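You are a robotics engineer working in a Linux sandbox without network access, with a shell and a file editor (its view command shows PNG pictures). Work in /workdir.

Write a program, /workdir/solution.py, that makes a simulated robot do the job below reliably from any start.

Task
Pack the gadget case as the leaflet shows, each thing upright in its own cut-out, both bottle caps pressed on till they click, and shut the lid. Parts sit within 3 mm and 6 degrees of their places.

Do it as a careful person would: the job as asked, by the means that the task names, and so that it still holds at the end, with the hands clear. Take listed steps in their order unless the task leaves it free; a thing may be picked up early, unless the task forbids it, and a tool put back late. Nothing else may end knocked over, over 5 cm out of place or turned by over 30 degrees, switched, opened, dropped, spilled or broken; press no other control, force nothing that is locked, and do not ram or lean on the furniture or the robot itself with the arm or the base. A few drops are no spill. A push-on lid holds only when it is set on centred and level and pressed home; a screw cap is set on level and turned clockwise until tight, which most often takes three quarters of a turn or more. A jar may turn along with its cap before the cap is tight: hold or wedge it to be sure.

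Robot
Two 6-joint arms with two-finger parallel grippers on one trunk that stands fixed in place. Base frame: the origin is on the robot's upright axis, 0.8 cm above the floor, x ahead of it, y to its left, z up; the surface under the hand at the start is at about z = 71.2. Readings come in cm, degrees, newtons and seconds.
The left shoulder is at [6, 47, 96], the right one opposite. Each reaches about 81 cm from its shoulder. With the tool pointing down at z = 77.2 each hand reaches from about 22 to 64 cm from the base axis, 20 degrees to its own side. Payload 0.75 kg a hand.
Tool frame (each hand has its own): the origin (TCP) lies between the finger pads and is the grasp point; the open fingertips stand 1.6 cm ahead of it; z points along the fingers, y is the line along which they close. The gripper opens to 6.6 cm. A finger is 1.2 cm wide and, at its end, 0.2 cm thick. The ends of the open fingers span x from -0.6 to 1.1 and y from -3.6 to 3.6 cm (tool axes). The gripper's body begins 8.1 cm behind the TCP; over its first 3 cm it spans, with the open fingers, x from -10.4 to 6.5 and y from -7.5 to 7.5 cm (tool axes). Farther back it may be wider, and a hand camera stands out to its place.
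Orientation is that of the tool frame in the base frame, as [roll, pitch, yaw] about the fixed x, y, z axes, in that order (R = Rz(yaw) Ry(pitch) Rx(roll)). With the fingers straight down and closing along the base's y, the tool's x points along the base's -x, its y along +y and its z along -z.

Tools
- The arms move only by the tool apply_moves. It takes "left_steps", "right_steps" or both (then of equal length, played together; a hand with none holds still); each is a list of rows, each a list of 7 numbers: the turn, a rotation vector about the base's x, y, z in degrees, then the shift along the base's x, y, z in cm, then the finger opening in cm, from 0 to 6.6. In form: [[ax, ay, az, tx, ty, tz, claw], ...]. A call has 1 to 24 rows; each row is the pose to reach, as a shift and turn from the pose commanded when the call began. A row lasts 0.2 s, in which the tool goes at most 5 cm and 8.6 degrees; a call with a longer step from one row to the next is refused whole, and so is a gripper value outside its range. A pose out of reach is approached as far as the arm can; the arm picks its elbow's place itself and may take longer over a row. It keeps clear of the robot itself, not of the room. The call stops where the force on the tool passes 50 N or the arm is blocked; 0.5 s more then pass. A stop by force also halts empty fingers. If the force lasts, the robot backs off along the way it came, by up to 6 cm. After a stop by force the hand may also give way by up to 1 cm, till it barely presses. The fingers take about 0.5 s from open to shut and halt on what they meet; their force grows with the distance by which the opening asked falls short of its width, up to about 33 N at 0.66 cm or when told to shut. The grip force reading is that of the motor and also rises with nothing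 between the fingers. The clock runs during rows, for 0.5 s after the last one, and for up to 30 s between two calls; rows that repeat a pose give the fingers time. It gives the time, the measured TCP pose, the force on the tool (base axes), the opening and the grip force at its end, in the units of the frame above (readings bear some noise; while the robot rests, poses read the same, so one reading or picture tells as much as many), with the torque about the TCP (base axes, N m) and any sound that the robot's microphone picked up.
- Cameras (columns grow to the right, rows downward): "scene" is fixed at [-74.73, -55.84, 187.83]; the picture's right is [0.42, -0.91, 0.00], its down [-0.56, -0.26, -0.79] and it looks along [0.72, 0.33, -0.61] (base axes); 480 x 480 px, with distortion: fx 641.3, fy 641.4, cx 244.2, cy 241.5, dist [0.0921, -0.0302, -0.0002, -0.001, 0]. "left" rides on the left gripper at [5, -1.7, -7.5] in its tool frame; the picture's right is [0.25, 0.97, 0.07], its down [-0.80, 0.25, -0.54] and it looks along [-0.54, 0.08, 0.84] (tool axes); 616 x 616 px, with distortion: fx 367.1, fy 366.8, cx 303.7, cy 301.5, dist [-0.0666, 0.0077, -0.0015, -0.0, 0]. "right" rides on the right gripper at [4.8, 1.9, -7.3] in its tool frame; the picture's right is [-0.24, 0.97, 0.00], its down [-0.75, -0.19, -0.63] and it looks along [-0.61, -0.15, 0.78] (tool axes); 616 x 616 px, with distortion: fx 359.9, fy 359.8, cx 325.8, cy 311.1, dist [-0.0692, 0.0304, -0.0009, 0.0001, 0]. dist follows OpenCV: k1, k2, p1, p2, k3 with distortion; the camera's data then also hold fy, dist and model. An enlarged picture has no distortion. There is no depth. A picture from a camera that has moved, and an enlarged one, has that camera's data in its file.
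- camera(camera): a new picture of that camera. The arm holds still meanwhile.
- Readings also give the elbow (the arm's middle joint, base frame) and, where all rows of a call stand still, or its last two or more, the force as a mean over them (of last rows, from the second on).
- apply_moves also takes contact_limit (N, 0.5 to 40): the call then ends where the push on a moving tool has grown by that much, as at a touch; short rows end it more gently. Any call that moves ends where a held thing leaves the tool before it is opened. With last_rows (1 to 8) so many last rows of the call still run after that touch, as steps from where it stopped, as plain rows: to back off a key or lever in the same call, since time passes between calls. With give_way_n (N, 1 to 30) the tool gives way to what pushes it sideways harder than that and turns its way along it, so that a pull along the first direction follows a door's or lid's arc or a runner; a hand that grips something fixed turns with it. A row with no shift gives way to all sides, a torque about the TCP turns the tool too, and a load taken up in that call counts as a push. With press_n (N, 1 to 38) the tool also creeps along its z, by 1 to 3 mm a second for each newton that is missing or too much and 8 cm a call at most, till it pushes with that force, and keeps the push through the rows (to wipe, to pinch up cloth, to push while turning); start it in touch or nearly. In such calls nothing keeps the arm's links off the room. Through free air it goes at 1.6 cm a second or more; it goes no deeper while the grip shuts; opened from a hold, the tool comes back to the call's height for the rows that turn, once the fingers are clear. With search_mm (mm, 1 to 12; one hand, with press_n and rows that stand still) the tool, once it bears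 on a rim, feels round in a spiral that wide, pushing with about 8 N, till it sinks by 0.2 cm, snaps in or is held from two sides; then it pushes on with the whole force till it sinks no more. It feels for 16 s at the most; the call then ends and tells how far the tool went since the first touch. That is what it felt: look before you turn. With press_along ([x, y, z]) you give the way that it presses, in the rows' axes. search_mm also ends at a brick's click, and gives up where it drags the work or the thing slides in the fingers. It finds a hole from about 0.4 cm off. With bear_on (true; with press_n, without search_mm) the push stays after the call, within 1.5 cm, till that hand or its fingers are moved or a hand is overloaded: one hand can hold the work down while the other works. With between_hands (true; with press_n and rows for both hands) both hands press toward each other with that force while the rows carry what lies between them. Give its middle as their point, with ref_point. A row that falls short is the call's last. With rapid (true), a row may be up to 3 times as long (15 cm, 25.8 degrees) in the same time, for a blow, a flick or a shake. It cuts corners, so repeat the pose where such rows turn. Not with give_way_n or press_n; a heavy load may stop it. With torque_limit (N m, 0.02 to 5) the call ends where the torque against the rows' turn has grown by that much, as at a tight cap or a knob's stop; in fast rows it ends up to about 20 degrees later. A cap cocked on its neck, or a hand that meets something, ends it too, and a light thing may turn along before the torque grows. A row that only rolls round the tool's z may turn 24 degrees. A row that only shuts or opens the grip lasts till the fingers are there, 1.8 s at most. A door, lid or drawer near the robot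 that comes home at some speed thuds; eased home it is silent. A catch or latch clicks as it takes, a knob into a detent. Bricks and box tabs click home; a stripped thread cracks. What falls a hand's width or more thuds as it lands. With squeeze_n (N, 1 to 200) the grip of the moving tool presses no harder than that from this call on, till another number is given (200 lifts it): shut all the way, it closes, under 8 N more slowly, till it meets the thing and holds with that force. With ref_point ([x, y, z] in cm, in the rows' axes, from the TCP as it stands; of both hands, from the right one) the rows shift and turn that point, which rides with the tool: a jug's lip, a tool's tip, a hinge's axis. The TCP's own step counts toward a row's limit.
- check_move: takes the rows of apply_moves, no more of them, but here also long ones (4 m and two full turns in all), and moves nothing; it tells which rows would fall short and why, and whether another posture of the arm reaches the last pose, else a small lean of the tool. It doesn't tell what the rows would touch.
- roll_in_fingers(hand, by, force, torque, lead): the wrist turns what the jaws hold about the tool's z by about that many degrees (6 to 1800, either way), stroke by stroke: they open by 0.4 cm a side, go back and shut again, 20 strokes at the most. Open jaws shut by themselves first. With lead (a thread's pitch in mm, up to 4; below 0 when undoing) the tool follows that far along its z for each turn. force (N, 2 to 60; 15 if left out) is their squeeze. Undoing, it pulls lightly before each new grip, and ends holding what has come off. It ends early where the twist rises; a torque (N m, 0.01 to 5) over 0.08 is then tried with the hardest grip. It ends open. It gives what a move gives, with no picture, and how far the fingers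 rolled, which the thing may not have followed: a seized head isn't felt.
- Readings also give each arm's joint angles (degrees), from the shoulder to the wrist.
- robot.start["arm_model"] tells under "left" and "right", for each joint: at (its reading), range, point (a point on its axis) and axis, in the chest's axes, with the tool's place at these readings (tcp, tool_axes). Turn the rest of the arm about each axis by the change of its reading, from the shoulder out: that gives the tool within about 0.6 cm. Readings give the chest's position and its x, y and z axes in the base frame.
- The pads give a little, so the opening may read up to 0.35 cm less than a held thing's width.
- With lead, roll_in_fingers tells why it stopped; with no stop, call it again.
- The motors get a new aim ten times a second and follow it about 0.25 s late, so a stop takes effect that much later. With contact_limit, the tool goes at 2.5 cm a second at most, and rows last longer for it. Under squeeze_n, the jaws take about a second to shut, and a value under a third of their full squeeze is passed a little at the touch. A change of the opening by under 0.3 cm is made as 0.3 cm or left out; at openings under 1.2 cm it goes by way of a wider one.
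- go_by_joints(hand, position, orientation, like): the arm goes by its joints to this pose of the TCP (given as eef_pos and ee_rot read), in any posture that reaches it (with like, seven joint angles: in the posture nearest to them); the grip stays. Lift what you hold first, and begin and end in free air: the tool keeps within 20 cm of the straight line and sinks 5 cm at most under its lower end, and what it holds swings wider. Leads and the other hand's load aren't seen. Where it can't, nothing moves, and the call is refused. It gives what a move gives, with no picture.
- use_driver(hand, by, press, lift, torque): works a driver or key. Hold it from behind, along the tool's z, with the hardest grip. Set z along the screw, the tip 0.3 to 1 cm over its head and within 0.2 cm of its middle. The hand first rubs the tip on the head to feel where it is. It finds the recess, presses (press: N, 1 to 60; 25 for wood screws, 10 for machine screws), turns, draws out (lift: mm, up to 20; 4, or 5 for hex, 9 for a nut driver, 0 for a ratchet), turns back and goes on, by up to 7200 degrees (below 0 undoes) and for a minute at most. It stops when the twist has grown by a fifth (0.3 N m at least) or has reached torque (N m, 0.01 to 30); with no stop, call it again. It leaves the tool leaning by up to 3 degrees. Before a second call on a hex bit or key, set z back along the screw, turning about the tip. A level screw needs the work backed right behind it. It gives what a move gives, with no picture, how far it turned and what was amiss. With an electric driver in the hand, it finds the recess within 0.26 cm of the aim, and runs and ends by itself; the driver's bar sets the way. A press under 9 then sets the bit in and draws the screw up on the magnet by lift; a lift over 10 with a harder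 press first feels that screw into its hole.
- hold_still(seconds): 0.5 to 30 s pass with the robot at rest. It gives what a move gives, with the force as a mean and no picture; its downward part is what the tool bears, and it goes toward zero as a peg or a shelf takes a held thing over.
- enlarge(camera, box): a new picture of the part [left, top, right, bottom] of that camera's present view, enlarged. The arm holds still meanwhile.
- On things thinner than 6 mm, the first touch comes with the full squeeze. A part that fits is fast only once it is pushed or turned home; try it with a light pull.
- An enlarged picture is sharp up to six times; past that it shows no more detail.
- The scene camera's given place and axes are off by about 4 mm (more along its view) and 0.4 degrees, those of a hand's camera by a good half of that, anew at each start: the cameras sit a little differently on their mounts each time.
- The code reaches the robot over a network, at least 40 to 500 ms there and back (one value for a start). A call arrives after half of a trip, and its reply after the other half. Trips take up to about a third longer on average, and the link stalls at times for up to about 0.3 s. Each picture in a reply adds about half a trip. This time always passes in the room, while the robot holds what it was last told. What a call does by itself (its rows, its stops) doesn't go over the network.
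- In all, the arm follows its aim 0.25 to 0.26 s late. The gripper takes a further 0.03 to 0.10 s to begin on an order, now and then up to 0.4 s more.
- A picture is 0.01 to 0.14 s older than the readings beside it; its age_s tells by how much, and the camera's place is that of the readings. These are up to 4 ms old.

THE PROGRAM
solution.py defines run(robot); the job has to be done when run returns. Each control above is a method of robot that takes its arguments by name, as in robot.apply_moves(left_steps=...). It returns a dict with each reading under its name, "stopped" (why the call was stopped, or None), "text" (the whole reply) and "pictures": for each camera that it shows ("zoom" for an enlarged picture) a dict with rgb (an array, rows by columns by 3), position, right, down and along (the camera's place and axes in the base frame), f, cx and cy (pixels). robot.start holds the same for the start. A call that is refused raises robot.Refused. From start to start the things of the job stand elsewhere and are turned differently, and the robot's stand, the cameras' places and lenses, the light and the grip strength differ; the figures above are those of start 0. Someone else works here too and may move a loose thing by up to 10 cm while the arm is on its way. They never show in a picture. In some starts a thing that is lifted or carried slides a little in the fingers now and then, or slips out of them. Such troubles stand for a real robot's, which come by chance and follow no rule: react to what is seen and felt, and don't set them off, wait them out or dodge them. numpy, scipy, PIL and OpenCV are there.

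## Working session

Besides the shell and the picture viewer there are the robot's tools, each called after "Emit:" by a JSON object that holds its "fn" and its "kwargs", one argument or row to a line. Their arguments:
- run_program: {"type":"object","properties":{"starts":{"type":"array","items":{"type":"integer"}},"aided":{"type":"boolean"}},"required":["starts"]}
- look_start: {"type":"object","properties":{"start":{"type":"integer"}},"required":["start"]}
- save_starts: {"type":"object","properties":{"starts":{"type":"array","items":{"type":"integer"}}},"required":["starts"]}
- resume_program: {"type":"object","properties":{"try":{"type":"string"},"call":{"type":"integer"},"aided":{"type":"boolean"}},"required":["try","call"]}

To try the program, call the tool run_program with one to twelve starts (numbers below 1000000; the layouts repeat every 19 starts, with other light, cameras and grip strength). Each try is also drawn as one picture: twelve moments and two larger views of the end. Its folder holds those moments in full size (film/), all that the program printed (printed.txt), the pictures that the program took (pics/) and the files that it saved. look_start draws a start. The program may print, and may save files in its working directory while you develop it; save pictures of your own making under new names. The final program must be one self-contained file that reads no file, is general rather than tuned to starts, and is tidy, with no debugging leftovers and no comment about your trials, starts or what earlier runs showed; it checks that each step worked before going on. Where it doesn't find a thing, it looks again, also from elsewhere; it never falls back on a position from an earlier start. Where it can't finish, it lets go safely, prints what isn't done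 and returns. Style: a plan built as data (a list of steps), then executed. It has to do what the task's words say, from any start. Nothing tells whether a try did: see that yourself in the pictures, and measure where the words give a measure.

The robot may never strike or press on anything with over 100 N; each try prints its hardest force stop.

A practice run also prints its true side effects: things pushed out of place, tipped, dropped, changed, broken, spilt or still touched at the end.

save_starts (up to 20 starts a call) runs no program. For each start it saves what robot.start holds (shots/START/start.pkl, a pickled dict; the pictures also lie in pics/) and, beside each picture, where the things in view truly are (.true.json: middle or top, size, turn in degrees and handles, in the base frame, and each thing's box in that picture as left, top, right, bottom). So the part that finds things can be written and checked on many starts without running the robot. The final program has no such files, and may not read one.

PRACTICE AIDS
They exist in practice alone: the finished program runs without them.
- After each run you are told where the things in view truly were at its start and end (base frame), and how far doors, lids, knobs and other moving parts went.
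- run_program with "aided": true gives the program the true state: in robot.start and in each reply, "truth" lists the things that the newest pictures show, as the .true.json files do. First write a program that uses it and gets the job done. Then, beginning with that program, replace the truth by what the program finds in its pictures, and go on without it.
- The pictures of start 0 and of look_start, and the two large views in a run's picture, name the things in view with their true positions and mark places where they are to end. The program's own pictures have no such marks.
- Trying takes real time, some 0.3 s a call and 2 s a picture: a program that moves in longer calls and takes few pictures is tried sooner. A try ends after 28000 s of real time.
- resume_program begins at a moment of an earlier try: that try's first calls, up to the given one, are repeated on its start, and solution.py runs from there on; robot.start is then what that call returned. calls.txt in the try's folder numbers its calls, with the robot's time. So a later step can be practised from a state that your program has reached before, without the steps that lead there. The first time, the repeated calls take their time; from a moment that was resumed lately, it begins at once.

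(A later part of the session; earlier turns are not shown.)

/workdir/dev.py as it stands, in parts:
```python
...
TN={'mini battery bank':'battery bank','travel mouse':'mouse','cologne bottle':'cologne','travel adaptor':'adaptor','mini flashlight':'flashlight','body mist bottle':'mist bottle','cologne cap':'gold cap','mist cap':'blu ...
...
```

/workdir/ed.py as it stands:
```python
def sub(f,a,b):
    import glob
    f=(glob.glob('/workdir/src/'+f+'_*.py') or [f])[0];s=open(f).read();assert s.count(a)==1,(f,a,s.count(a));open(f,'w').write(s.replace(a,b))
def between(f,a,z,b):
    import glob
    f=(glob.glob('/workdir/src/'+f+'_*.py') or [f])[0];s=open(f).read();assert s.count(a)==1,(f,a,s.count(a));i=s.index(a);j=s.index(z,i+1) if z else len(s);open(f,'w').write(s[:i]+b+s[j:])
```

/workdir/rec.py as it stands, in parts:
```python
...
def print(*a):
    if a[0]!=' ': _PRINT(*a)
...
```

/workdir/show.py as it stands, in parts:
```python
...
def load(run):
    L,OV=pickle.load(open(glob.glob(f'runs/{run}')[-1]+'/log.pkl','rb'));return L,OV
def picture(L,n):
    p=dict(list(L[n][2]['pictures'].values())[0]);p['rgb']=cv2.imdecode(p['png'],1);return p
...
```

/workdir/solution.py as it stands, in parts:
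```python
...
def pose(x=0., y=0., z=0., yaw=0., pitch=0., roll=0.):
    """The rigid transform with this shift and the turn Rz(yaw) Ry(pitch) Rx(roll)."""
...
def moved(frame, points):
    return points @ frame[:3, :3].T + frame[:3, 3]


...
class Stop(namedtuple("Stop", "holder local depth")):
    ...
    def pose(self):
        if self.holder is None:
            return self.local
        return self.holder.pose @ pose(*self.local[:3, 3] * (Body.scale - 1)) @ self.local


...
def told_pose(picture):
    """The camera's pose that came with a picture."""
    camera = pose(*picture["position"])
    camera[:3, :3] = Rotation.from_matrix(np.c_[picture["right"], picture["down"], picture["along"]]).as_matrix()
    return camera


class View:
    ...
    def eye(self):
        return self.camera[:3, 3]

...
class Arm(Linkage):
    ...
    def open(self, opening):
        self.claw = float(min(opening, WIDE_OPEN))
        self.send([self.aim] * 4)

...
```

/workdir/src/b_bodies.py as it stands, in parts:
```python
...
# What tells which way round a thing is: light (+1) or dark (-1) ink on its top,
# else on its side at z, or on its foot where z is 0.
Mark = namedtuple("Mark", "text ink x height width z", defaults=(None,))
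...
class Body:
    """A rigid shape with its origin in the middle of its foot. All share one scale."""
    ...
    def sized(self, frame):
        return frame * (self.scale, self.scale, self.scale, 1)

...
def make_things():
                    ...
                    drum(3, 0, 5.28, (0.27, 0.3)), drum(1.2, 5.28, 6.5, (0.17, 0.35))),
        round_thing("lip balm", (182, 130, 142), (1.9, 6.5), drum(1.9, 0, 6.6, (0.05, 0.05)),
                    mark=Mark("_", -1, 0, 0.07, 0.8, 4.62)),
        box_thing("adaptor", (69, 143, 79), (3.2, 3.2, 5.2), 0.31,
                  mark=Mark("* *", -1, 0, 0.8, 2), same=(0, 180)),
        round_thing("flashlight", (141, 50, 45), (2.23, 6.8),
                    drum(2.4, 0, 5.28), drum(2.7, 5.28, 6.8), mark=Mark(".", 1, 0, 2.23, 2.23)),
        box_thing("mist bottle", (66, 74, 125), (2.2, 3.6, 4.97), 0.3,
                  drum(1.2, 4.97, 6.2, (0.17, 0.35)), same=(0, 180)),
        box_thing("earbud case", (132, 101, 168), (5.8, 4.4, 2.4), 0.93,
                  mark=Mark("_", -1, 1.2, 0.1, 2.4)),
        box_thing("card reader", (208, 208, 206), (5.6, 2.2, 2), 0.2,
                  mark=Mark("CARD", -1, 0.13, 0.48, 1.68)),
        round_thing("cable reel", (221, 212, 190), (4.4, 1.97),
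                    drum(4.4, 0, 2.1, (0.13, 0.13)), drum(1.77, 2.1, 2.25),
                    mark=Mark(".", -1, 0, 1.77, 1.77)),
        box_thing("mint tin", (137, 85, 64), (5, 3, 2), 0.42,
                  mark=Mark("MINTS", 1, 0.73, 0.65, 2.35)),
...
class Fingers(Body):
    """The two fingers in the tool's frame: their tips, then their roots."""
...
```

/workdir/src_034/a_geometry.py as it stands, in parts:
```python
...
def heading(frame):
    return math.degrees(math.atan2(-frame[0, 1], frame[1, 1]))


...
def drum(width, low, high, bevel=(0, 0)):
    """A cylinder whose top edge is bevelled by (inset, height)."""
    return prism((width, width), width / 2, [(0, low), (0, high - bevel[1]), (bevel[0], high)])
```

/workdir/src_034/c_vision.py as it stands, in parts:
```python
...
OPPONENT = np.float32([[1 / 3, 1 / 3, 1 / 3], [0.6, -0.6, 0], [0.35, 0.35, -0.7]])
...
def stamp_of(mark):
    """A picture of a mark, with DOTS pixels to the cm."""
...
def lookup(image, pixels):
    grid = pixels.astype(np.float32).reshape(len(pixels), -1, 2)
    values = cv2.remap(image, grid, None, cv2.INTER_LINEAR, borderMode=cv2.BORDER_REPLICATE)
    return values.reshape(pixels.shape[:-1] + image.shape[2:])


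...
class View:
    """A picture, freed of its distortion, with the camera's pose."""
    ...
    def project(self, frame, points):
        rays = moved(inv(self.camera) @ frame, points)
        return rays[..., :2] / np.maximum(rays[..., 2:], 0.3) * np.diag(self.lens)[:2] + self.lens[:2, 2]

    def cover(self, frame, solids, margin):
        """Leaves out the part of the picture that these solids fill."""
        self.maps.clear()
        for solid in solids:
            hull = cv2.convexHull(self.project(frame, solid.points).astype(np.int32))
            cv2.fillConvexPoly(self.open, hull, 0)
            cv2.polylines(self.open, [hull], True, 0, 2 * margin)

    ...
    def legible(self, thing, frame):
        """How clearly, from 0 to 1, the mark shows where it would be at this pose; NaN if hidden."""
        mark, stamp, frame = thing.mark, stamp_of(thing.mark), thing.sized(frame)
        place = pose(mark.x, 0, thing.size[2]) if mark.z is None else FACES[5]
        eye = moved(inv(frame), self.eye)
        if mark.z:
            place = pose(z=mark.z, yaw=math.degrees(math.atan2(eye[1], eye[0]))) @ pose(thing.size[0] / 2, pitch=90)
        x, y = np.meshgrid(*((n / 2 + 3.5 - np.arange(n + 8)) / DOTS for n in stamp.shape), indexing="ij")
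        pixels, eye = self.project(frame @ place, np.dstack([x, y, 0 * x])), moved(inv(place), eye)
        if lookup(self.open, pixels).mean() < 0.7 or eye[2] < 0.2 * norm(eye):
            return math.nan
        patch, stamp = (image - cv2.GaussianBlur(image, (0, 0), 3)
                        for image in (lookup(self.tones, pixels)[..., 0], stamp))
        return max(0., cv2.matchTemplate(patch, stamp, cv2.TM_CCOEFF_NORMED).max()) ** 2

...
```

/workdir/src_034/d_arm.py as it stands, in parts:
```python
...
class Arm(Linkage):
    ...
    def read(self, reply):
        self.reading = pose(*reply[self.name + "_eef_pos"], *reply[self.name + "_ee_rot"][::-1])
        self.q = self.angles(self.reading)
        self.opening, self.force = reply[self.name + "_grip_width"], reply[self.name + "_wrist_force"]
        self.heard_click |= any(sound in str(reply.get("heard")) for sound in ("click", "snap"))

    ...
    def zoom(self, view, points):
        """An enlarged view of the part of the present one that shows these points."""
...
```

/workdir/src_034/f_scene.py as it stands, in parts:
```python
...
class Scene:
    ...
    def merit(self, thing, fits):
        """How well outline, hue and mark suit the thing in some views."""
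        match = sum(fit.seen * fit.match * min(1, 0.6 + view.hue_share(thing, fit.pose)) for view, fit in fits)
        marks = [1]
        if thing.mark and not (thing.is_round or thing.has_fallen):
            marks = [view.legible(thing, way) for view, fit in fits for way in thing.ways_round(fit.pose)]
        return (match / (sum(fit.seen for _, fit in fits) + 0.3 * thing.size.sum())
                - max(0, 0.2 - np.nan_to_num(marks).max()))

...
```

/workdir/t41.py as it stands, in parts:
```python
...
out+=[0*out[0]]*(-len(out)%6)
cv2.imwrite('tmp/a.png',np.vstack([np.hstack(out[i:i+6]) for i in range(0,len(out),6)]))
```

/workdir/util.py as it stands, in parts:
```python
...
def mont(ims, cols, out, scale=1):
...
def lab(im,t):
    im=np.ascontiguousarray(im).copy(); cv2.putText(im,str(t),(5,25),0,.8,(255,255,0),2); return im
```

```bash
cd /workdir && cat > proof.py <<'E'
# proof.py RUN n:x,y,z,yaw ... : top views of the case from the run's own pictures (lower layer, full, shut)
import sys,glob,json,cv2,numpy as np
from solution import pose,moved,inv,norm
def shot(p,C,z):
    J=json.load(open(p[:-3]+'json'));K=np.array([[J['f'],0,J['cx']],[0,J.get('fy',J['f']),J['cy']],[0,0,1]])
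    cam=np.eye(4);cam[:3]=np.c_[J['right'],J['down'],J['along'],J['position']]
    X,Y=np.meshgrid(np.linspace(13,-12,200),np.linspace(16,-16,256),indexing='ij')
    r=moved(inv(cam)@C,np.dstack([X,Y,0*X+z]));u=(r/np.maximum(r[...,2:],.1))@K.T
    im=cv2.undistort(cv2.imread(p),K,np.array(J.get('dist',[0.]*5)))
    return cv2.remap(im,np.float32(u[...,:2]),None,cv2.INTER_LINEAR),norm(cam[:3,3]-C[:3,3])
cols=[]
for a in sys.argv[2:]:
    n,v=a.split(':');x,y,z,yaw=map(float,v.split(','));C=pose(x,y,z-2.4,yaw+90)
    P=sorted((p for p in glob.glob(f'runs/{sys.argv[1]}_start{n}/pics/*.png') if 'left' in p or 'right' in p),key=lambda p:int(p.split('/')[-1].split('_')[0]))
    low=None
    for p in P[-12::-1]:
        im,_=shot(p,C,3);h=cv2.cvtColor(im[90:180],cv2.COLOR_BGR2HSV).astype(int)
        teal=((abs(h[:,30:85,0]-90)<14)&(h[:,30:85,1]>90)&(h[:,30:85,2]>60)).sum()
        if teal>900 and (im[100:165,170:215].max(2)>0).mean()>.9 and np.median(im[110:155,178:208])>65: low=im;break
    full=next(im for im,d in (shot(p,C,5.5) for p in P[-13:]) if d>38)
    col=np.vstack([low if low is not None else 0*full,full,shot(P[-2],C,8.5)[0][30:190]])
    cols.append(cv2.putText(np.uint8(255*(col/255.)**.8),n,(3,18),0,.6,(0,255,255),2))
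cv2.imwrite('tmp/a.png',np.hstack(cols))
E
rm -f tmp/*.png; python proof.py 034 73:44.7,5.4,75.1,-85 74:45.7,4.2,73.6,-88 75:46.5,12.1,74.1,-62 76:49.9,5.8,73.6,-107 && mv tmp/a.png tmp/b.png; python proof.py 034 77:43.1,2.0,73.7,-87 78:45.9,5.7,73.8,-86 79:41.2,-9.7,73.9,-83 80:47.2,3.6,73.7,-90; ls tmp
```

```text
a.png
b.png
d0.txt
d1.txt
e1.txt
e2.txt
o1
o1.txt
o2
o2.txt
p0.txt
p1.txt
v9.pkl
```

View /workdir/tmp/b.png

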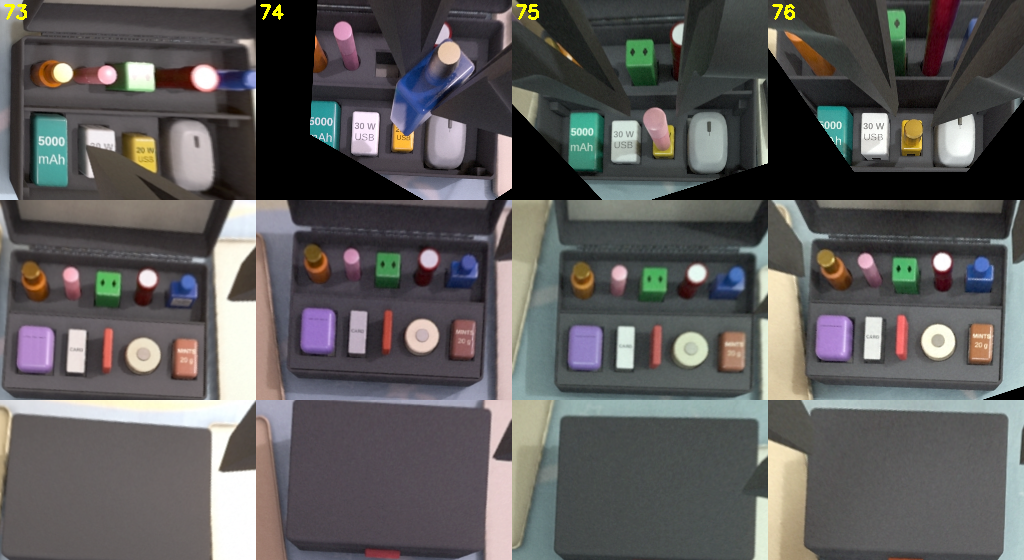

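View /workdir/tmp/a.png

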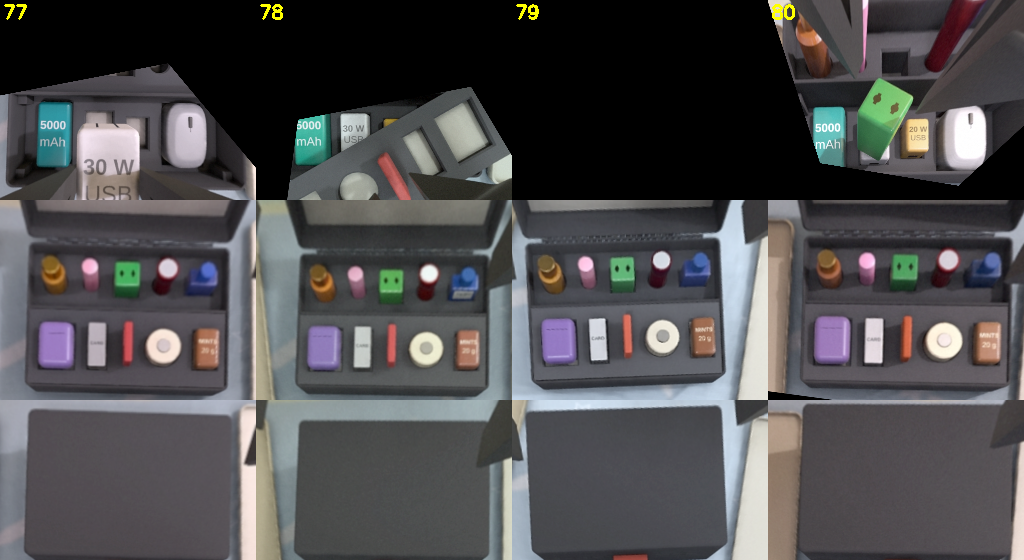

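```bash
cd /workdir && python - <<'E'
s=open('proof.py').read()
a=s.index("    low=None");b=s.index("    full=")
s=s[:a]+'''    def good(im):
        h=cv2.cvtColor(im[95:175],cv2.COLOR_BGR2HSV).astype(int)
        teal=((abs(h[:,35:85,0]-90)<16)&(h[:,35:85,1]>80)&(h[:,35:85,2]>50)).sum()
        gold=((abs(h[20:,125:170,0]-23)<9)&(h[20:,125:170,1]>70)&(h[20:,125:170,2]>90)).sum()
        return min(teal/1500,1)*min(gold/450,1,900/(gold+1))*(h[20:65,95:118,2]>110).mean()*(h[15:65,178:205,2]>90).mean()
    ims=[shot(p,C,3)[0] for p in P[:-12]];low=ims[np.argmax([good(im)*(1+.5*k/len(ims)) for k,im in enumerate(ims)])]
'''+s[b:]
open('proof.py','w').write(s)
E
python proof.py 034 77:43.1,2.0,73.7,-87 78:45.9,5.7,73.8,-86 79:41.2,-9.7,73.9,-83 74:45.7,4.2,73.6,-88 80:47.2,3.6,73.7,-90; python -c "
import cv2;cv2.imwrite('tmp/a.png',cv2.imread('tmp/a.png')[:200])"; ls runs | head -8; ls runs/00[1-3]*/pics | grep zoom | grep png | head
```

```text
002_start1
003_start0
004_start0
004_start1
004_start10
004_start11
004_start2
004_start3
001_zoom.png
002_zoom.png
003_zoom.png
004_zoom.png
005_zoom.png
008_zoom.png
009_zoom.png
010_zoom.png
011_zoom.png
```

View /workdir/tmp/a.png

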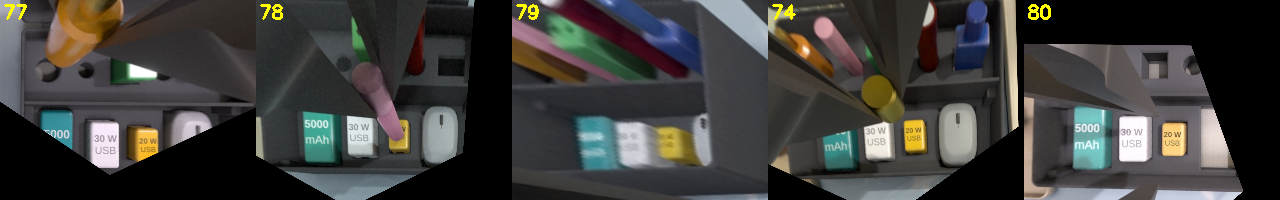

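```bash
cd /workdir && python - <<'E'
import glob,cv2,numpy as np
P=sorted(glob.glob('runs/00[1-3]*/pics/*zoom.png'));print(P)
ims=[cv2.resize(cv2.imread(p),(140,140),interpolation=cv2.INTER_AREA) for p in P]
cv2.imwrite('tmp/a.png',np.hstack(ims))
E
```

```text
['runs/003_start0/pics/001_zoom.png', 'runs/003_start0/pics/002_zoom.png', 'runs/003_start0/pics/003_zoom.png', 'runs/003_start0/pics/004_zoom.png', 'runs/003_start0/pics/005_zoom.png', 'runs/003_start0/pics/008_zoom.png', 'runs/003_start0/pics/009_zoom.png', 'runs/003_start0/pics/010_zoom.png', 'runs/003_start0/pics/011_zoom.png']
```

View /workdir/tmp/a.png

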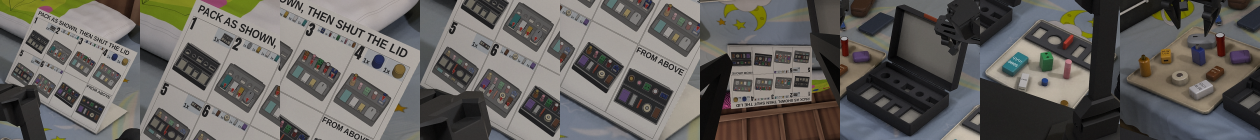

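```bash
cd /workdir && python - <<'E'
import cv2,numpy as np
ims=[cv2.imread(f'runs/003_start0/pics/00{k}_zoom.png') for k in (3,5)];print([i.shape for i in ims])
ims=[cv2.resize(i,(640,640),interpolation=cv2.INTER_CUBIC)[130:580] for i in ims]
cv2.imwrite('tmp/a.png',np.uint8(np.clip(np.hstack(ims)*1.7,0,255)))
E
```

```text
[(480, 480, 3), (480, 480, 3)]
```

View /workdir/tmp/a.png

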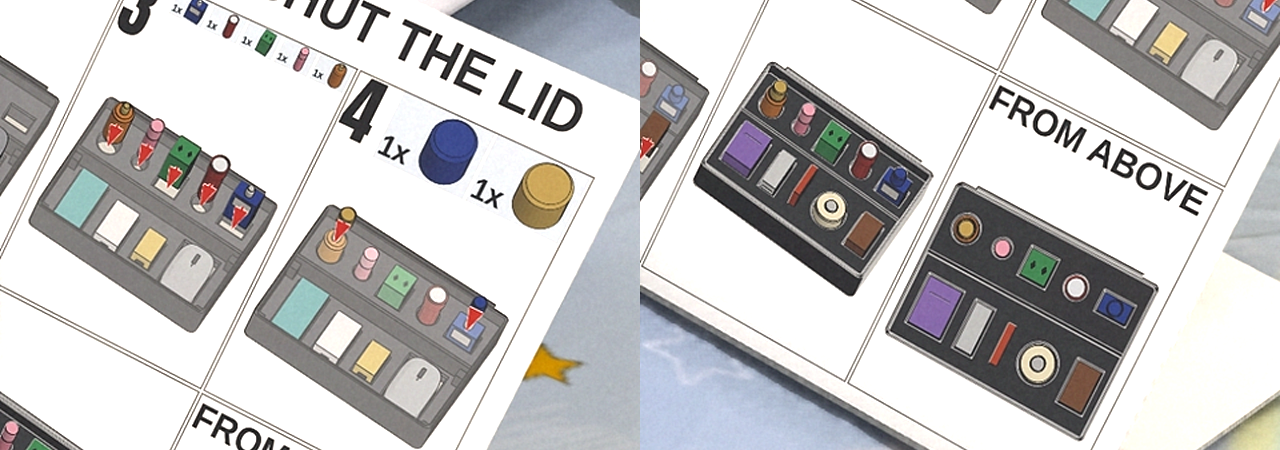

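```bash
cd /workdir; sed -n '/def near/,/def has_room/p' src/f_scene.py; cat dev.py | head -50; cat show.py | head -20
```

```text
    def near(self, frame, body):
        """The bodies that may hide one at this place."""
        return [other for other in self.bodies(body)
                if norm((other.pose - frame)[:2, 3]) < 6 + 0.6 * (body.size.max() + other.size.max())]

    def note_thing(self, thing, frame, fits, parent=None):
        """Takes in sightings of a thing, and turns it the way round that its mark has shown."""
        if thing.mark:
            for view, fit in fits:
                thing.votes += np.array([view.vote(thing, way) for way in thing.ways_round(fit.pose)])
            ways = thing.ways_round(frame)
            thing.choice = np.argmax(thing.votes + 0.1 * ways[:, 2, 2] + 0.02 * np.eye(len(ways))[thing.choice])
            frame = ways[thing.choice]
        thing.put(frame, parent)
        if not thing.is_held:
            thing.note_seat()

    def has_room(self, thing, frame):
import glob
from util import *
import geo
for f in sorted(glob.glob('/workdir/src/[a-y]_*.py')): exec(compile(open(f).read(),f,'exec'))
np.set_printoptions(precision=3,suppress=True,linewidth=170)
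TN={'mini battery bank':'battery bank','travel mouse':'mouse','cologne bottle':'cologne','travel adaptor':'adaptor','mini flashlight':'flashlight','body mist bottle':'mist bottle','cologne cap':'gold cap','mist cap':'blue cap','foam insert':'insert','gadget case':'case'}
def tpose(t): return pose(*t['centre'][:2],t['foot_top_z'][0],t['yaw']+90)
def draw(v,items,crop=None,size=300,gamma=.7):
    """items: (body,pose,others)"""
    E=[(b.edges(T,v.eye,o),T) for b,T,o in items]
    if crop:
        uv=v.project(items[0][0].sized(items[0][1]),np.concatenate([s.points for s in items[0][0].solids])).clip(0,len(v.rgb));c=(uv.min(0)+uv.max(0))/2;h=np.ptp(uv,axis=0).max()/2*crop+4
    else: c=np.array(v.rgb.shape[:2])/2;h=c[0]
    k=size/2/h;M=np.array([[-k,0,k*c[0]+size/2],[0,-k,k*c[1]+size/2]])
    im=cv2.warpAffine((255*(v.rgb/255)**gamma*(1-(1-v.open[...,None])*[.25,.25,0])).astype(np.uint8),M,(size,size),flags=cv2.INTER_CUBIC)
    for e,T in E:
        for u,s,w in zip(v.project(T,e.points)@M[:,:2].T+M[:,2],e.side,e.weight):
            if abs(u).max()<1e4: cv2.circle(im,tuple((u*16).astype(int)),14,(0,255,0) if w<.5 else (255,0,255) if s==0 else (255,0,0),-1,cv2.LINE_AA,4)
    return im
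def setup(run,fn,cn):
    P=pics(run);th=make_things();case=make_case(th);arms={}
    for h,sd in(('left',1),('right',-1)):
        Ms=[]
        for p in P:
            if p['cam']==h and p['kind']!='zoom' and p['n'] in fn:
                M=inv(geo.toolpose(p['st'],h))@geo.campose(p);f=View(p,M).fit(Fingers(p['st'][h+'_grip_width']),np.eye(4),spread(np.eye(4),.3,.05,M));Ms.append((f.match,inv(f.pose)@M))
        arms[h]=Linkage(sd,max(Ms,key=lambda m:m[0])[1])
    cal=Calibration(list(arms.values()));an=None
    def view(p):
        a=arms[p['cam']];q=a.angles(geo.toolpose(p['st'],p['cam']));C=a.camera(q)
        nominal=geo.toolpose(p['st'],p['cam'])@inv(geo.toolpose(first[p['cam']]['st'],p['cam']))@geo.campose(first[p['cam']])
        v=View(p,C@inv(nominal)@geo.campose(p) if p['kind']=='zoom' else C);v.cover(C@inv(a.mount),Fingers(p['st'][p['cam']+'_grip_width']).solids,5);v.q=q;v.n=p['n'];return v
    first={p['cam']:p for p in P if p['n']==0}
    for p in P:
        if p['n'] in cn and p['kind'] in arms:
            v=view(p);T=tpose(p['truth']['gadget case']);a=arms[p['cam']]
            f=v.fit(case,T,spread(T,.7,2.5,a.true_frames(v.q)[5]));an=an or cal.new_anchor(f.pose);pre=untwist(inv(cal.anchored(an))@f.pose)
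            cal.add(a,v.q,f,an);print(p['n'],'%.2f'%f.match,pre[:3].round(2),np.degrees(pre[3:]).round(2),cal.values[[0,1,-3,-2,-1]].round(3))
    case.put(cal.anchored(an))
    return P,th,case,arms,cal,view
def cached(run):
    D=pickle.load(open(f'cache/cache_{run}.pkl','rb'))
    for k in('CV','SV'):
        vs=[]
        for d in D[k]:
            v=View.__new__(View);v.__dict__=d;v.open=np.float32(v.open);v.tones=cv2.transform(np.float32(v.rgb),OPPONENT);vs.append(v)
        D[k]=vs
    D['true']=(D['T']['case']['size'][0]+D['T']['case']['size'][1])/46;Body.scale=D['scale'];return D
RUNS=['009_start0','009_start3']+['010_start%d'%k for k in(1,4,5,6,8,10,11,13,16,18)]
# show.py RUN n1 n2 .. [s=400] [c=3] [z=name]  : recorded pictures with their fits
import sys
from dev import *
def load(run):
    L,OV=pickle.load(open(glob.glob(f'runs/{run}')[-1]+'/log.pkl','rb'));return L,OV
def picture(L,n):
    p=dict(list(L[n][2]['pictures'].values())[0]);p['rgb']=cv2.imdecode(p['png'],1);return p
def overlay(L,OV,n,size=400,zoom=None):
    v=View(picture(L,n),np.eye(4));c=np.array(v.rgb.shape[:2])/2;h=c[0];F=OV.get(n,[])
    best={}
    for f in F:
        if f[0] not in best or f[1]>=best[f[0]][1]: best[f[0]]=f
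    for f in best.values():
        if zoom and zoom in f[0] and len(f[2]): u=f[2].clip(0,len(v.rgb));c=(u.min(0)+u.max(0))/2;h=np.ptp(u,axis=0).max()*.9+10
    k=size/2/h;M=np.array([[-k,0,k*c[0]+size/2],[0,-k,k*c[1]+size/2]])
    im=cv2.warpAffine((255*(v.rgb/255)**.75).astype(np.uint8),M,(size,size),flags=cv2.INTER_CUBIC)
    for f in best.values():
        for u in f[2]@M[:,:2].T+M[:,2]:
            if abs(u).max()<1e4: cv2.circle(im,tuple((u*16).astype(int)),9,(0,255,0) if f[1]>.5 else (255,0,0),-1,cv2.LINE_AA,4)
    return lab(im,f'{n}{L[n][1]["camera"][0]}')
```

```bash
cd /workdir && cat > t42.py <<'E'
# mean picture of each side face (true frame) of tall things
from show import *
th=make_things();names=['mist bottle','adaptor','flashlight','cologne','lip balm'];acc={(k,y):[] for k in names for y in (180,270,0,90)}
for r in sorted(glob.glob('runs/033_*')+glob.glob('runs/032_*')):
    L,OV=load(r[5:])
    for n,F in OV.items():
        if not n or not isinstance(L[n][2],dict): continue
        T={TN.get(t['name'],t['name']):t for t in L[n][2].get('truth') or []};v=None
        for k in names:
            f=max([f for f in F if f[0]==k],key=lambda f:f[1],default=None)
            if f is None or f[1]<.65 or k not in T or T[k]['tilt']>4 or norm(f[3][:2,3]-T[k]['centre'][:2])>1.5: continue
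            v=v or View(picture(L,n),f[5]);v.camera=f[5];Body.scale=f[6];t=th[k]
            d=T[k]['yaw']+90-heading(f[3]);fr=t.sized(f[3]@pose(yaw=d if t.is_round else 90*round(d/90)))
            for y in (180,270,0,90):
                pl=fr@pose(yaw=y)@pose(t.size[y%180>0 and 1 or 0]/2,pitch=90);e=moved(inv(pl),v.eye)
                if e[2]<.33*norm(e) or abs(e[1])>e[2]*(.5 if t.is_round else 1.5): continue
                X,Y=np.meshgrid(np.linspace(-7,0,210),np.linspace(-2,2,120),indexing='ij')
                acc[k,y].append((e[2]/norm(e)**2*v.lens[0,0],lookup(v.rgb,v.project(pl,np.dstack([X,Y,0*X])))))
ims=[]
for key,a in acc.items():
    a=sorted(a,key=lambda x:-x[0])[:7]
    ims.append(lab(np.uint8(255*(np.median([x[1] for x in a],0)/255)**.7) if a else np.zeros((210,120,3),np.uint8),str(key[1])))
mont(ims,12,'tmp/a.png')
E
python t42.py
```

```text
(no output)
```

View /workdir/tmp/a.png

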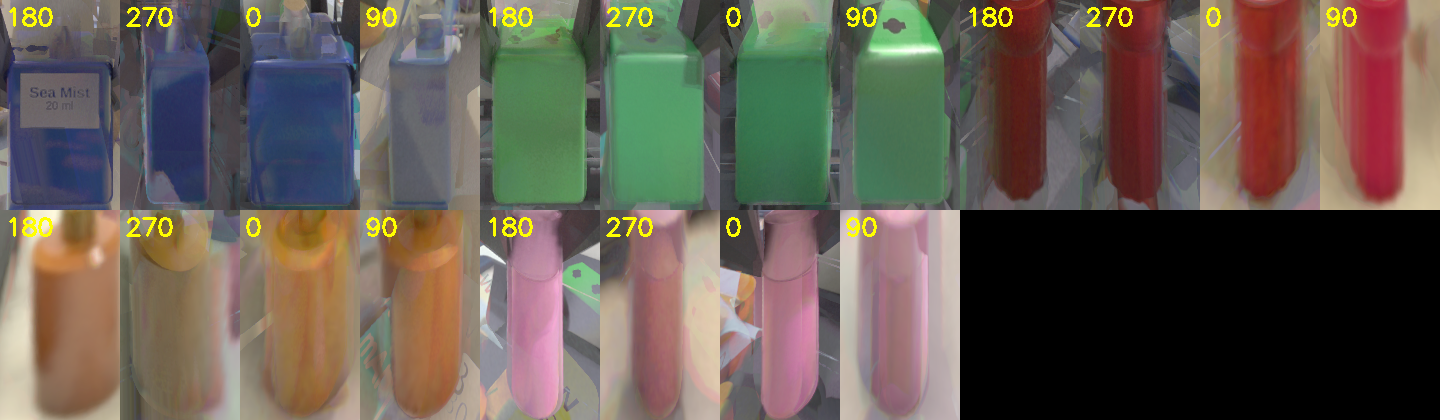

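```bash
cd /workdir && python - <<'E'
from ed import *
sub('b','''                  drum(1.2, 4.97, 6.2, (0.17, 0.35)), same=(0, 180)),
''','''                  drum(1.2, 4.97, 6.2, (0.17, 0.35)), mark=Mark("|", 1, 0, 1.85, 2.63, 3.65)),
''')
sub('b','''# else on its side at z, or on its foot where z is 0.''','''# else on its front at z, or on its foot where z is 0.''')
sub('c','''            place = pose(z=mark.z, yaw=math.degrees(math.atan2(eye[1], eye[0]))) @ pose(thing.size[0] / 2, pitch=90)
''','''            front = math.degrees(math.atan2(eye[1], eye[0])) if thing.is_round else 180
            place = pose(z=mark.z, yaw=front) @ pose(thing.size[0] / 2, pitch=90)
''')
sub('f','''        if thing.mark and not (thing.is_round or thing.has_fallen):
''','''        if thing.mark and not (thing.mark.z or thing.is_round or thing.has_fallen):
''')
E
cat > t43.py <<'E'
# votes of the mist's label for the true way and the wrong one, view by view
from show import *
t=make_things()['mist bottle'];k=t.name
for r in sorted(glob.glob('runs/033_*')+glob.glob('runs/027_*')+glob.glob('runs/025_*')):
    L,OV=load(r[5:]);out=[]
    for n,F in sorted(OV.items()):
        if not n or not isinstance(L[n][2],dict): continue
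        T={TN.get(x['name'],x['name']):x for x in L[n][2].get('truth') or []}
        f=max([f for f in F if f[0]==k and k in T and norm(f[3][:2,3]-T[k]['centre'][:2])<1.5],key=lambda f:f[1],default=None)
        if f is None or f[1]<.45 or T[k]['tilt']>8: continue
        v=View(picture(L,n),f[5]);Body.scale=f[6];fr=f[3]@pose(yaw=180*round((T[k]['yaw']+90-heading(f[3]))/180))
        a,b=v.legible(t,fr),v.legible(t,fr@pose(yaw=180));out.append('%d:'%n+('T%d'%(100*a) if a==a else 'b%d'%(100*b) if b==b else '-'))
    print(r[-2:],' '.join(out[:14]))
E
python t43.py
```

```text
32 27:T16 29:- 31:b5 184:- 186:- 192:- 194:- 198:- 203:b0 205:b0 210:b0 212:b2 216:b2
34 27:T19 29:- 31:b9 64:- 66:- 68:b16 95:T33 182:T39 419:T34
35 31:T27 33:- 35:b11 177:- 179:- 184:- 186:- 190:- 195:T47 197:T48 202:T39 204:T46 208:T49
36 28:- 30:- 32:b5 246:- 248:- 254:- 256:- 260:- 265:b3 267:b2 272:b1 274:b2 279:b9
37 
38 28:- 30:b8 32:b18 199:b20 201:b19 206:b1 208:b5 212:b0 217:- 219:- 225:- 227:- 231:-
39 28:b5 30:- 32:T9 177:T5 179:T9 184:T28 186:T16 190:T19 195:T26 197:T25 205:T45 207:T46 211:-
40 27:T32 29:- 31:b11 151:T18 153:T20 155:- 262:b14 264:b13 269:b3 271:b0 275:b0 280:- 282:- 288:-
41 28:T34 30:T14 32:- 205:- 207:- 212:- 214:- 218:- 223:- 225:- 231:- 233:- 237:-
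42 27:- 29:- 31:b3 172:- 174:- 180:- 182:- 186:- 191:b2 193:b2 199:b1 201:b6 205:b3
43 28:- 30:- 32:b15 93:- 108:-
44 28:T36 30:- 32:- 208:- 210:- 215:- 217:- 221:- 226:T55 228:T53 233:T43 235:T46 239:T46
45 28:T16 30:- 32:- 104:T28 106:- 118:T37 120:T23 122:T6 125:- 127:- 129:- 136:T8 143:T14 146:T18
46 28:T13 30:- 32:b5 117:T34 328:T36 330:T41 336:T25 338:T30 342:T23 347:- 349:- 355:- 357:- 361:-
47 37:b11 39:- 41:T11 265:- 267:- 274:- 280:-
56 35:b15 37:b11 39:b16 163:- 165:- 171:- 173:- 177:-
65 28:T15 30:- 32:b4 281:- 283:- 289:- 291:- 295:- 300:b7 302:b3 307:b0 309:b4 313:b10
66 37:b6 39:- 41:T9 183:- 185:- 187:T24 279:T4 281:T1 287:T43 289:T45 293:T49 298:T43 300:T42 306:T35
67 28:b3 30:b9 32:- 201:T18 203:T29 209:T32 211:T44 215:T47 220:- 222:- 228:- 230:- 241:- 243:-
68 32:T35 34:- 36:b11 158:- 160:- 167:- 169:- 173:-
69 28:- 30:b3 32:b15 191:- 193:- 198:- 200:- 204:- 209:b0 211:b1 216:b1 218:b4 222:b6
70 28:T33 30:- 32:b5 175:- 177:- 182:- 184:- 188:- 193:T55 195:T55 200:T44 202:T51 206:T53
71 27:b4 29:b15 31:- 173:- 175:- 181:- 183:- 187:- 192:b0 194:b0 202:b4 204:b2 208:-
72 28:T39 30:- 32:b9 138:- 140:- 142:b0 147:- 149:- 151:b0 192:- 194:- 199:- 201:- 205:-
```

```bash
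cd /workdir && cat > t44.py <<'E'
from show import *
t=make_things()['mist bottle'];k=t.name;D=[]
for r in sorted(glob.glob('runs/03[023]_*')+glob.glob('runs/02[3578]_*')):
    L,OV=load(r[5:])
    for n,F in sorted(OV.items()):
        if not n or not isinstance(L[n][2],dict): continue
        T={TN.get(x['name'],x['name']):x for x in L[n][2].get('truth') or []}
        f=max([f for f in F if f[0]==k and k in T and norm(f[3][:2,3]-T[k]['centre'][:2])<1.5],key=lambda f:f[1],default=None)
        if f is None or f[1]<.45 or T[k]['tilt']>8: continue
        v=View(picture(L,n),f[5]);Body.scale=f[6];fr=f[3]@pose(yaw=180*round((T[k]['yaw']+90-heading(f[3]))/180))
        for y in (180,0):
            pl=t.sized(fr)@pose(z=3.65,yaw=y)@pose(1.1,pitch=90);e=moved(inv(pl),v.eye)
            if e[2]<.12*norm(e): continue
            x,yy=np.meshgrid((79.5-np.arange(130))/30,(59.5-np.arange(120))/30,indexing='ij')
            D.append((r[-2:],n,y==180,e[2]/norm(e),lookup(v.rgb,v.project(pl,np.dstack([x,yy,0*x])))))
pickle.dump(D,open('tmp/lab.pkl','wb'))
S=[d for d in D if d[1]<45];S.sort(key=lambda d:(d[2],d[3]))
mont([lab(cv2.resize(d[4][::-1,::-1],(74,80)),'%d'%(100*d[3])) for d in S[::2]],20,'tmp/a.png');print(len(D),len(S))
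E
python t44.py
```

```text
595 97
```

View /workdir/tmp/a.png

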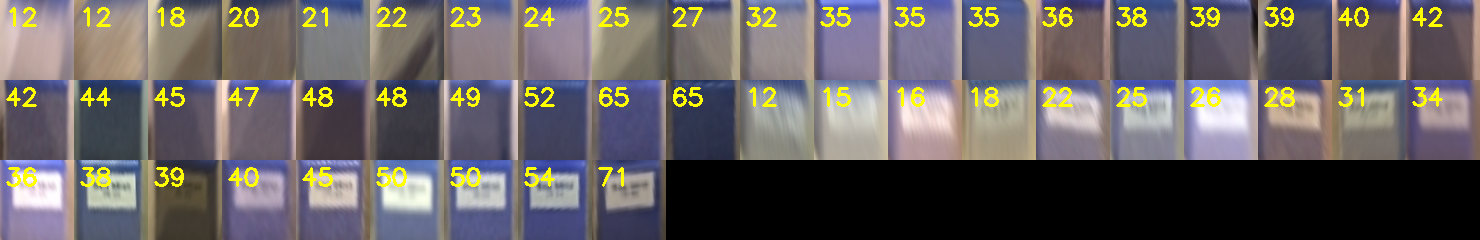

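```bash
cd /workdir && cat > t45.py <<'E'
from dev import *
D=[d for d in pickle.load(open('tmp/lab.pkl','rb')) if d[3]>.2];Y=np.array([d[2] for d in D]);SV=np.array([d[1]<45 for d in D])
for h,w in ((1.85,2.63),):
  base=stamp_of(Mark('|',1,0,h,w,3.65))
  for sig in (3,6,10,20,40):
    out=[]
    for d in D:
        st=base;H,W=st.shape[0]+8,st.shape[1]+8;g=np.float32(d[4]).mean(2)[80-H//2:80-H//2+H,60-W//2:60-W//2+W]
        p,s=(im-cv2.GaussianBlur(im,(0,0),sig) for im in (g,st));out.append(max(0,cv2.matchTemplate(p,s,cv2.TM_CCOEFF_NORMED).max())**2)
    out=np.array(out)
    print(sig,'survey T',np.percentile(out[Y&SV],(0,5,20,50)).round(2),'b',np.percentile(out[~Y&SV],(50,80,95,100)).round(2),'later T',np.percentile(out[Y&~SV],(0,5,20,50)).round(2),'b',np.percentile(out[~Y&~SV],(50,80,95,100)).round(2))
# step across the label's lower edge
out=np.array([(lambda g:(np.median(g[85:102,30:90])-np.median(g[114:129,30:90]))/(np.median(g[85:102,30:90])+5))(np.float32(d[4])[...,:2].mean(2)) for d in D])
print('step','survey T',np.percentile(out[Y&SV],(0,5,20,50)).round(2),'b',np.percentile(out[~Y&SV],(50,80,95,100)).round(2),'later T',np.percentile(out[Y&~SV],(0,5,20,50)).round(2),'b',np.percentile(out[~Y&~SV],(50,80,95,100)).round(2))
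E
python t45.py
```

```text
3 survey T [0.09 0.1  0.14 0.24] b [0.09 0.13 0.16 0.19] later T [0.   0.05 0.1  0.26] b [0.05 0.1  0.15 0.21]
6 survey T [0.23 0.23 0.32 0.47] b [0.17 0.29 0.34 0.37] later T [0.   0.09 0.23 0.43] b [0.1  0.22 0.29 0.36]
10 survey T [0.25 0.29 0.42 0.61] b [0.22 0.34 0.4  0.43] later T [0.   0.11 0.31 0.52] b [0.09 0.26 0.35 0.41]
20 survey T [0.19 0.28 0.49 0.68] b [0.21 0.39 0.43 0.46] later T [0.   0.07 0.36 0.58] b [0.09 0.28 0.41 0.46]
40 survey T [0.13 0.25 0.49 0.74] b [0.16 0.39 0.44 0.46] later T [0.   0.08 0.4  0.63] b [0.06 0.27 0.41 0.49]
step survey T [0.33 0.35 0.43 0.51] b [0.23 0.35 0.43 0.44] later T [-0.36  0.02  0.42  0.51] b [-0.13  0.31  0.47  0.53]
```

```bash
cd /workdir && cat > t45.py <<'E'
from dev import *
D=[d for d in pickle.load(open('tmp/lab.pkl','rb')) if d[3]>.2];Y=np.array([d[2] for d in D]);SV=np.array([d[1]<45 for d in D])
def rep(name,out):
    out=np.array(out);print(name,'survey T',np.percentile(out[Y&SV],(0,5,20,50)).round(2),'b',np.percentile(out[~Y&SV],(50,80,95,100)).round(2),'later T',np.percentile(out[Y&~SV],(0,5,20,50)).round(2),'b',np.percentile(out[~Y&~SV],(50,80,95,100)).round(2))
st=stamp_of(Mark('Sea Mist',-1,0,.37,2.,3.92));H,W=st.shape[0]+8,st.shape[1]+8
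def f(d):
    g=np.float32(d[4]).mean(2)[88-H//2:88-H//2+H,60-W//2:60-W//2+W][::-1,::-1].copy()
    p,s=(im-cv2.GaussianBlur(im,(0,0),3) for im in (g,st));return max(0,cv2.matchTemplate(p,s,cv2.TM_CCOEFF_NORMED).max())**2
rep('text',[f(d) for d in D])
rep('step',[(lambda g:1-np.median(g[18:46,30:90])/np.median(g[56:84,30:90]))(np.float32(d[4]).mean(2)) for d in D])
rep('step whole',[(lambda g:1-np.median(g[0:50,22:98])/np.median(g[53:107,22:98]))(np.float32(d[4]).mean(2)) for d in D])
rep('step cols',[(lambda g:1-np.median(g[18:46,30:90]/(1+g[56:84,30:90])))(np.float32(d[4]).mean(2)) for d in D])
E
python t45.py
```

```text
text survey T [0.02 0.02 0.03 0.06] b [0.01 0.02 0.03 0.07] later T [0.   0.02 0.06 0.09] b [0.01 0.02 0.05 0.1 ]
step survey T [0.11 0.16 0.26 0.38] b [0.03 0.08 0.12 0.26] later T [-1.26  0.01  0.2   0.38] b [0.01 0.08 0.34 0.54]
step whole survey T [0.16 0.17 0.27 0.39] b [0.04 0.1  0.15 0.28] later T [-1.24  0.01  0.21  0.38] b [0.03 0.09 0.32 0.58]
step cols survey T [0.1  0.17 0.27 0.39] b [0.04 0.07 0.1  0.23] later T [-0.31  0.02  0.2   0.38] b [0.02 0.08 0.34 0.55]
```

```bash
cd /workdir && python - <<'E'
s=open('t44.py').read()
s=s.replace("    L,OV=load(r[5:])\n","    L,OV=load(r[5:]);ST=pickle.load(open(r+'/states.pkl','rb'))\n    if not ST: continue\n    A=pickle.loads(ST[min(ST)][1])[2]\n")
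s=s.replace("        for y in (180,0):","""        c=L[n][1]['camera'];m=n
        while not isinstance(L[m][2],dict) or c+'_grip_width' not in L[m][2]: m-=1
        v.cover(f[5]@inv(A[c=='right'][0]),Fingers(L[m][2][c+'_grip_width']).solids,5) if L[n][0]=='camera' else 0
        for y in (180,0):""")
s=s.replace("            D.append(","            if lookup(v.open,v.project(pl,np.dstack([x,yy,0*x])))[18:84,30:90].mean()>.7: D.append(")
open('t44.py','w').write(s)
E
python t44.py; cat >> t45.py <<'E'
def g(d,k,c):
    T=cv2.transform(np.float32(d[4]),OPPONENT)[19:85,30:90];below,label=(np.median(h,(0,1)) for h in np.array_split(T,2))
    return 1-below[0]/label[0]+k*min(0,c+label[2]/label[0])
for k,c in ((0,0),(2,.15),(2,.2),(1,.1)): rep('%s %s'%(k,c),[g(d,k,c) for d in D])
B=[d for d in D if (g(d,2,.15)>.12)!=d[2]];print(len(B),len(D))
mont([cv2.putText(cv2.resize(d[4][::-1,::-1],(90,98)),'%s:%d %s'%(d[0],d[1],'T' if d[2] else 'b'),(0,95),0,.4,(255,255,0)) for d in sorted(B,key=lambda d:d[2])[:48]],16,'tmp/a.png')
E
python t45.py | tail -5
```

```text
562 97
0 0 survey T [0.07 0.15 0.25 0.37] b [0.02 0.06 0.1  0.2 ] later T [-0.31  0.08  0.21  0.37] b [0.01 0.07 0.29 0.51]
2 0.15 survey T [0.07 0.15 0.25 0.37] b [0.01 0.05 0.1  0.2 ] later T [-0.31  0.08  0.21  0.37] b [-0.2   0.01  0.07  0.19]
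2 0.2 survey T [0.07 0.15 0.25 0.37] b [0.02 0.06 0.1  0.2 ] later T [-0.31  0.08  0.21  0.37] b [-0.13  0.01  0.07  0.29]
1 0.1 survey T [0.07 0.15 0.25 0.37] b [0.   0.05 0.09 0.2 ] later T [-0.31  0.08  0.21  0.37] b [-0.13  0.01  0.07  0.29]
31 511
```

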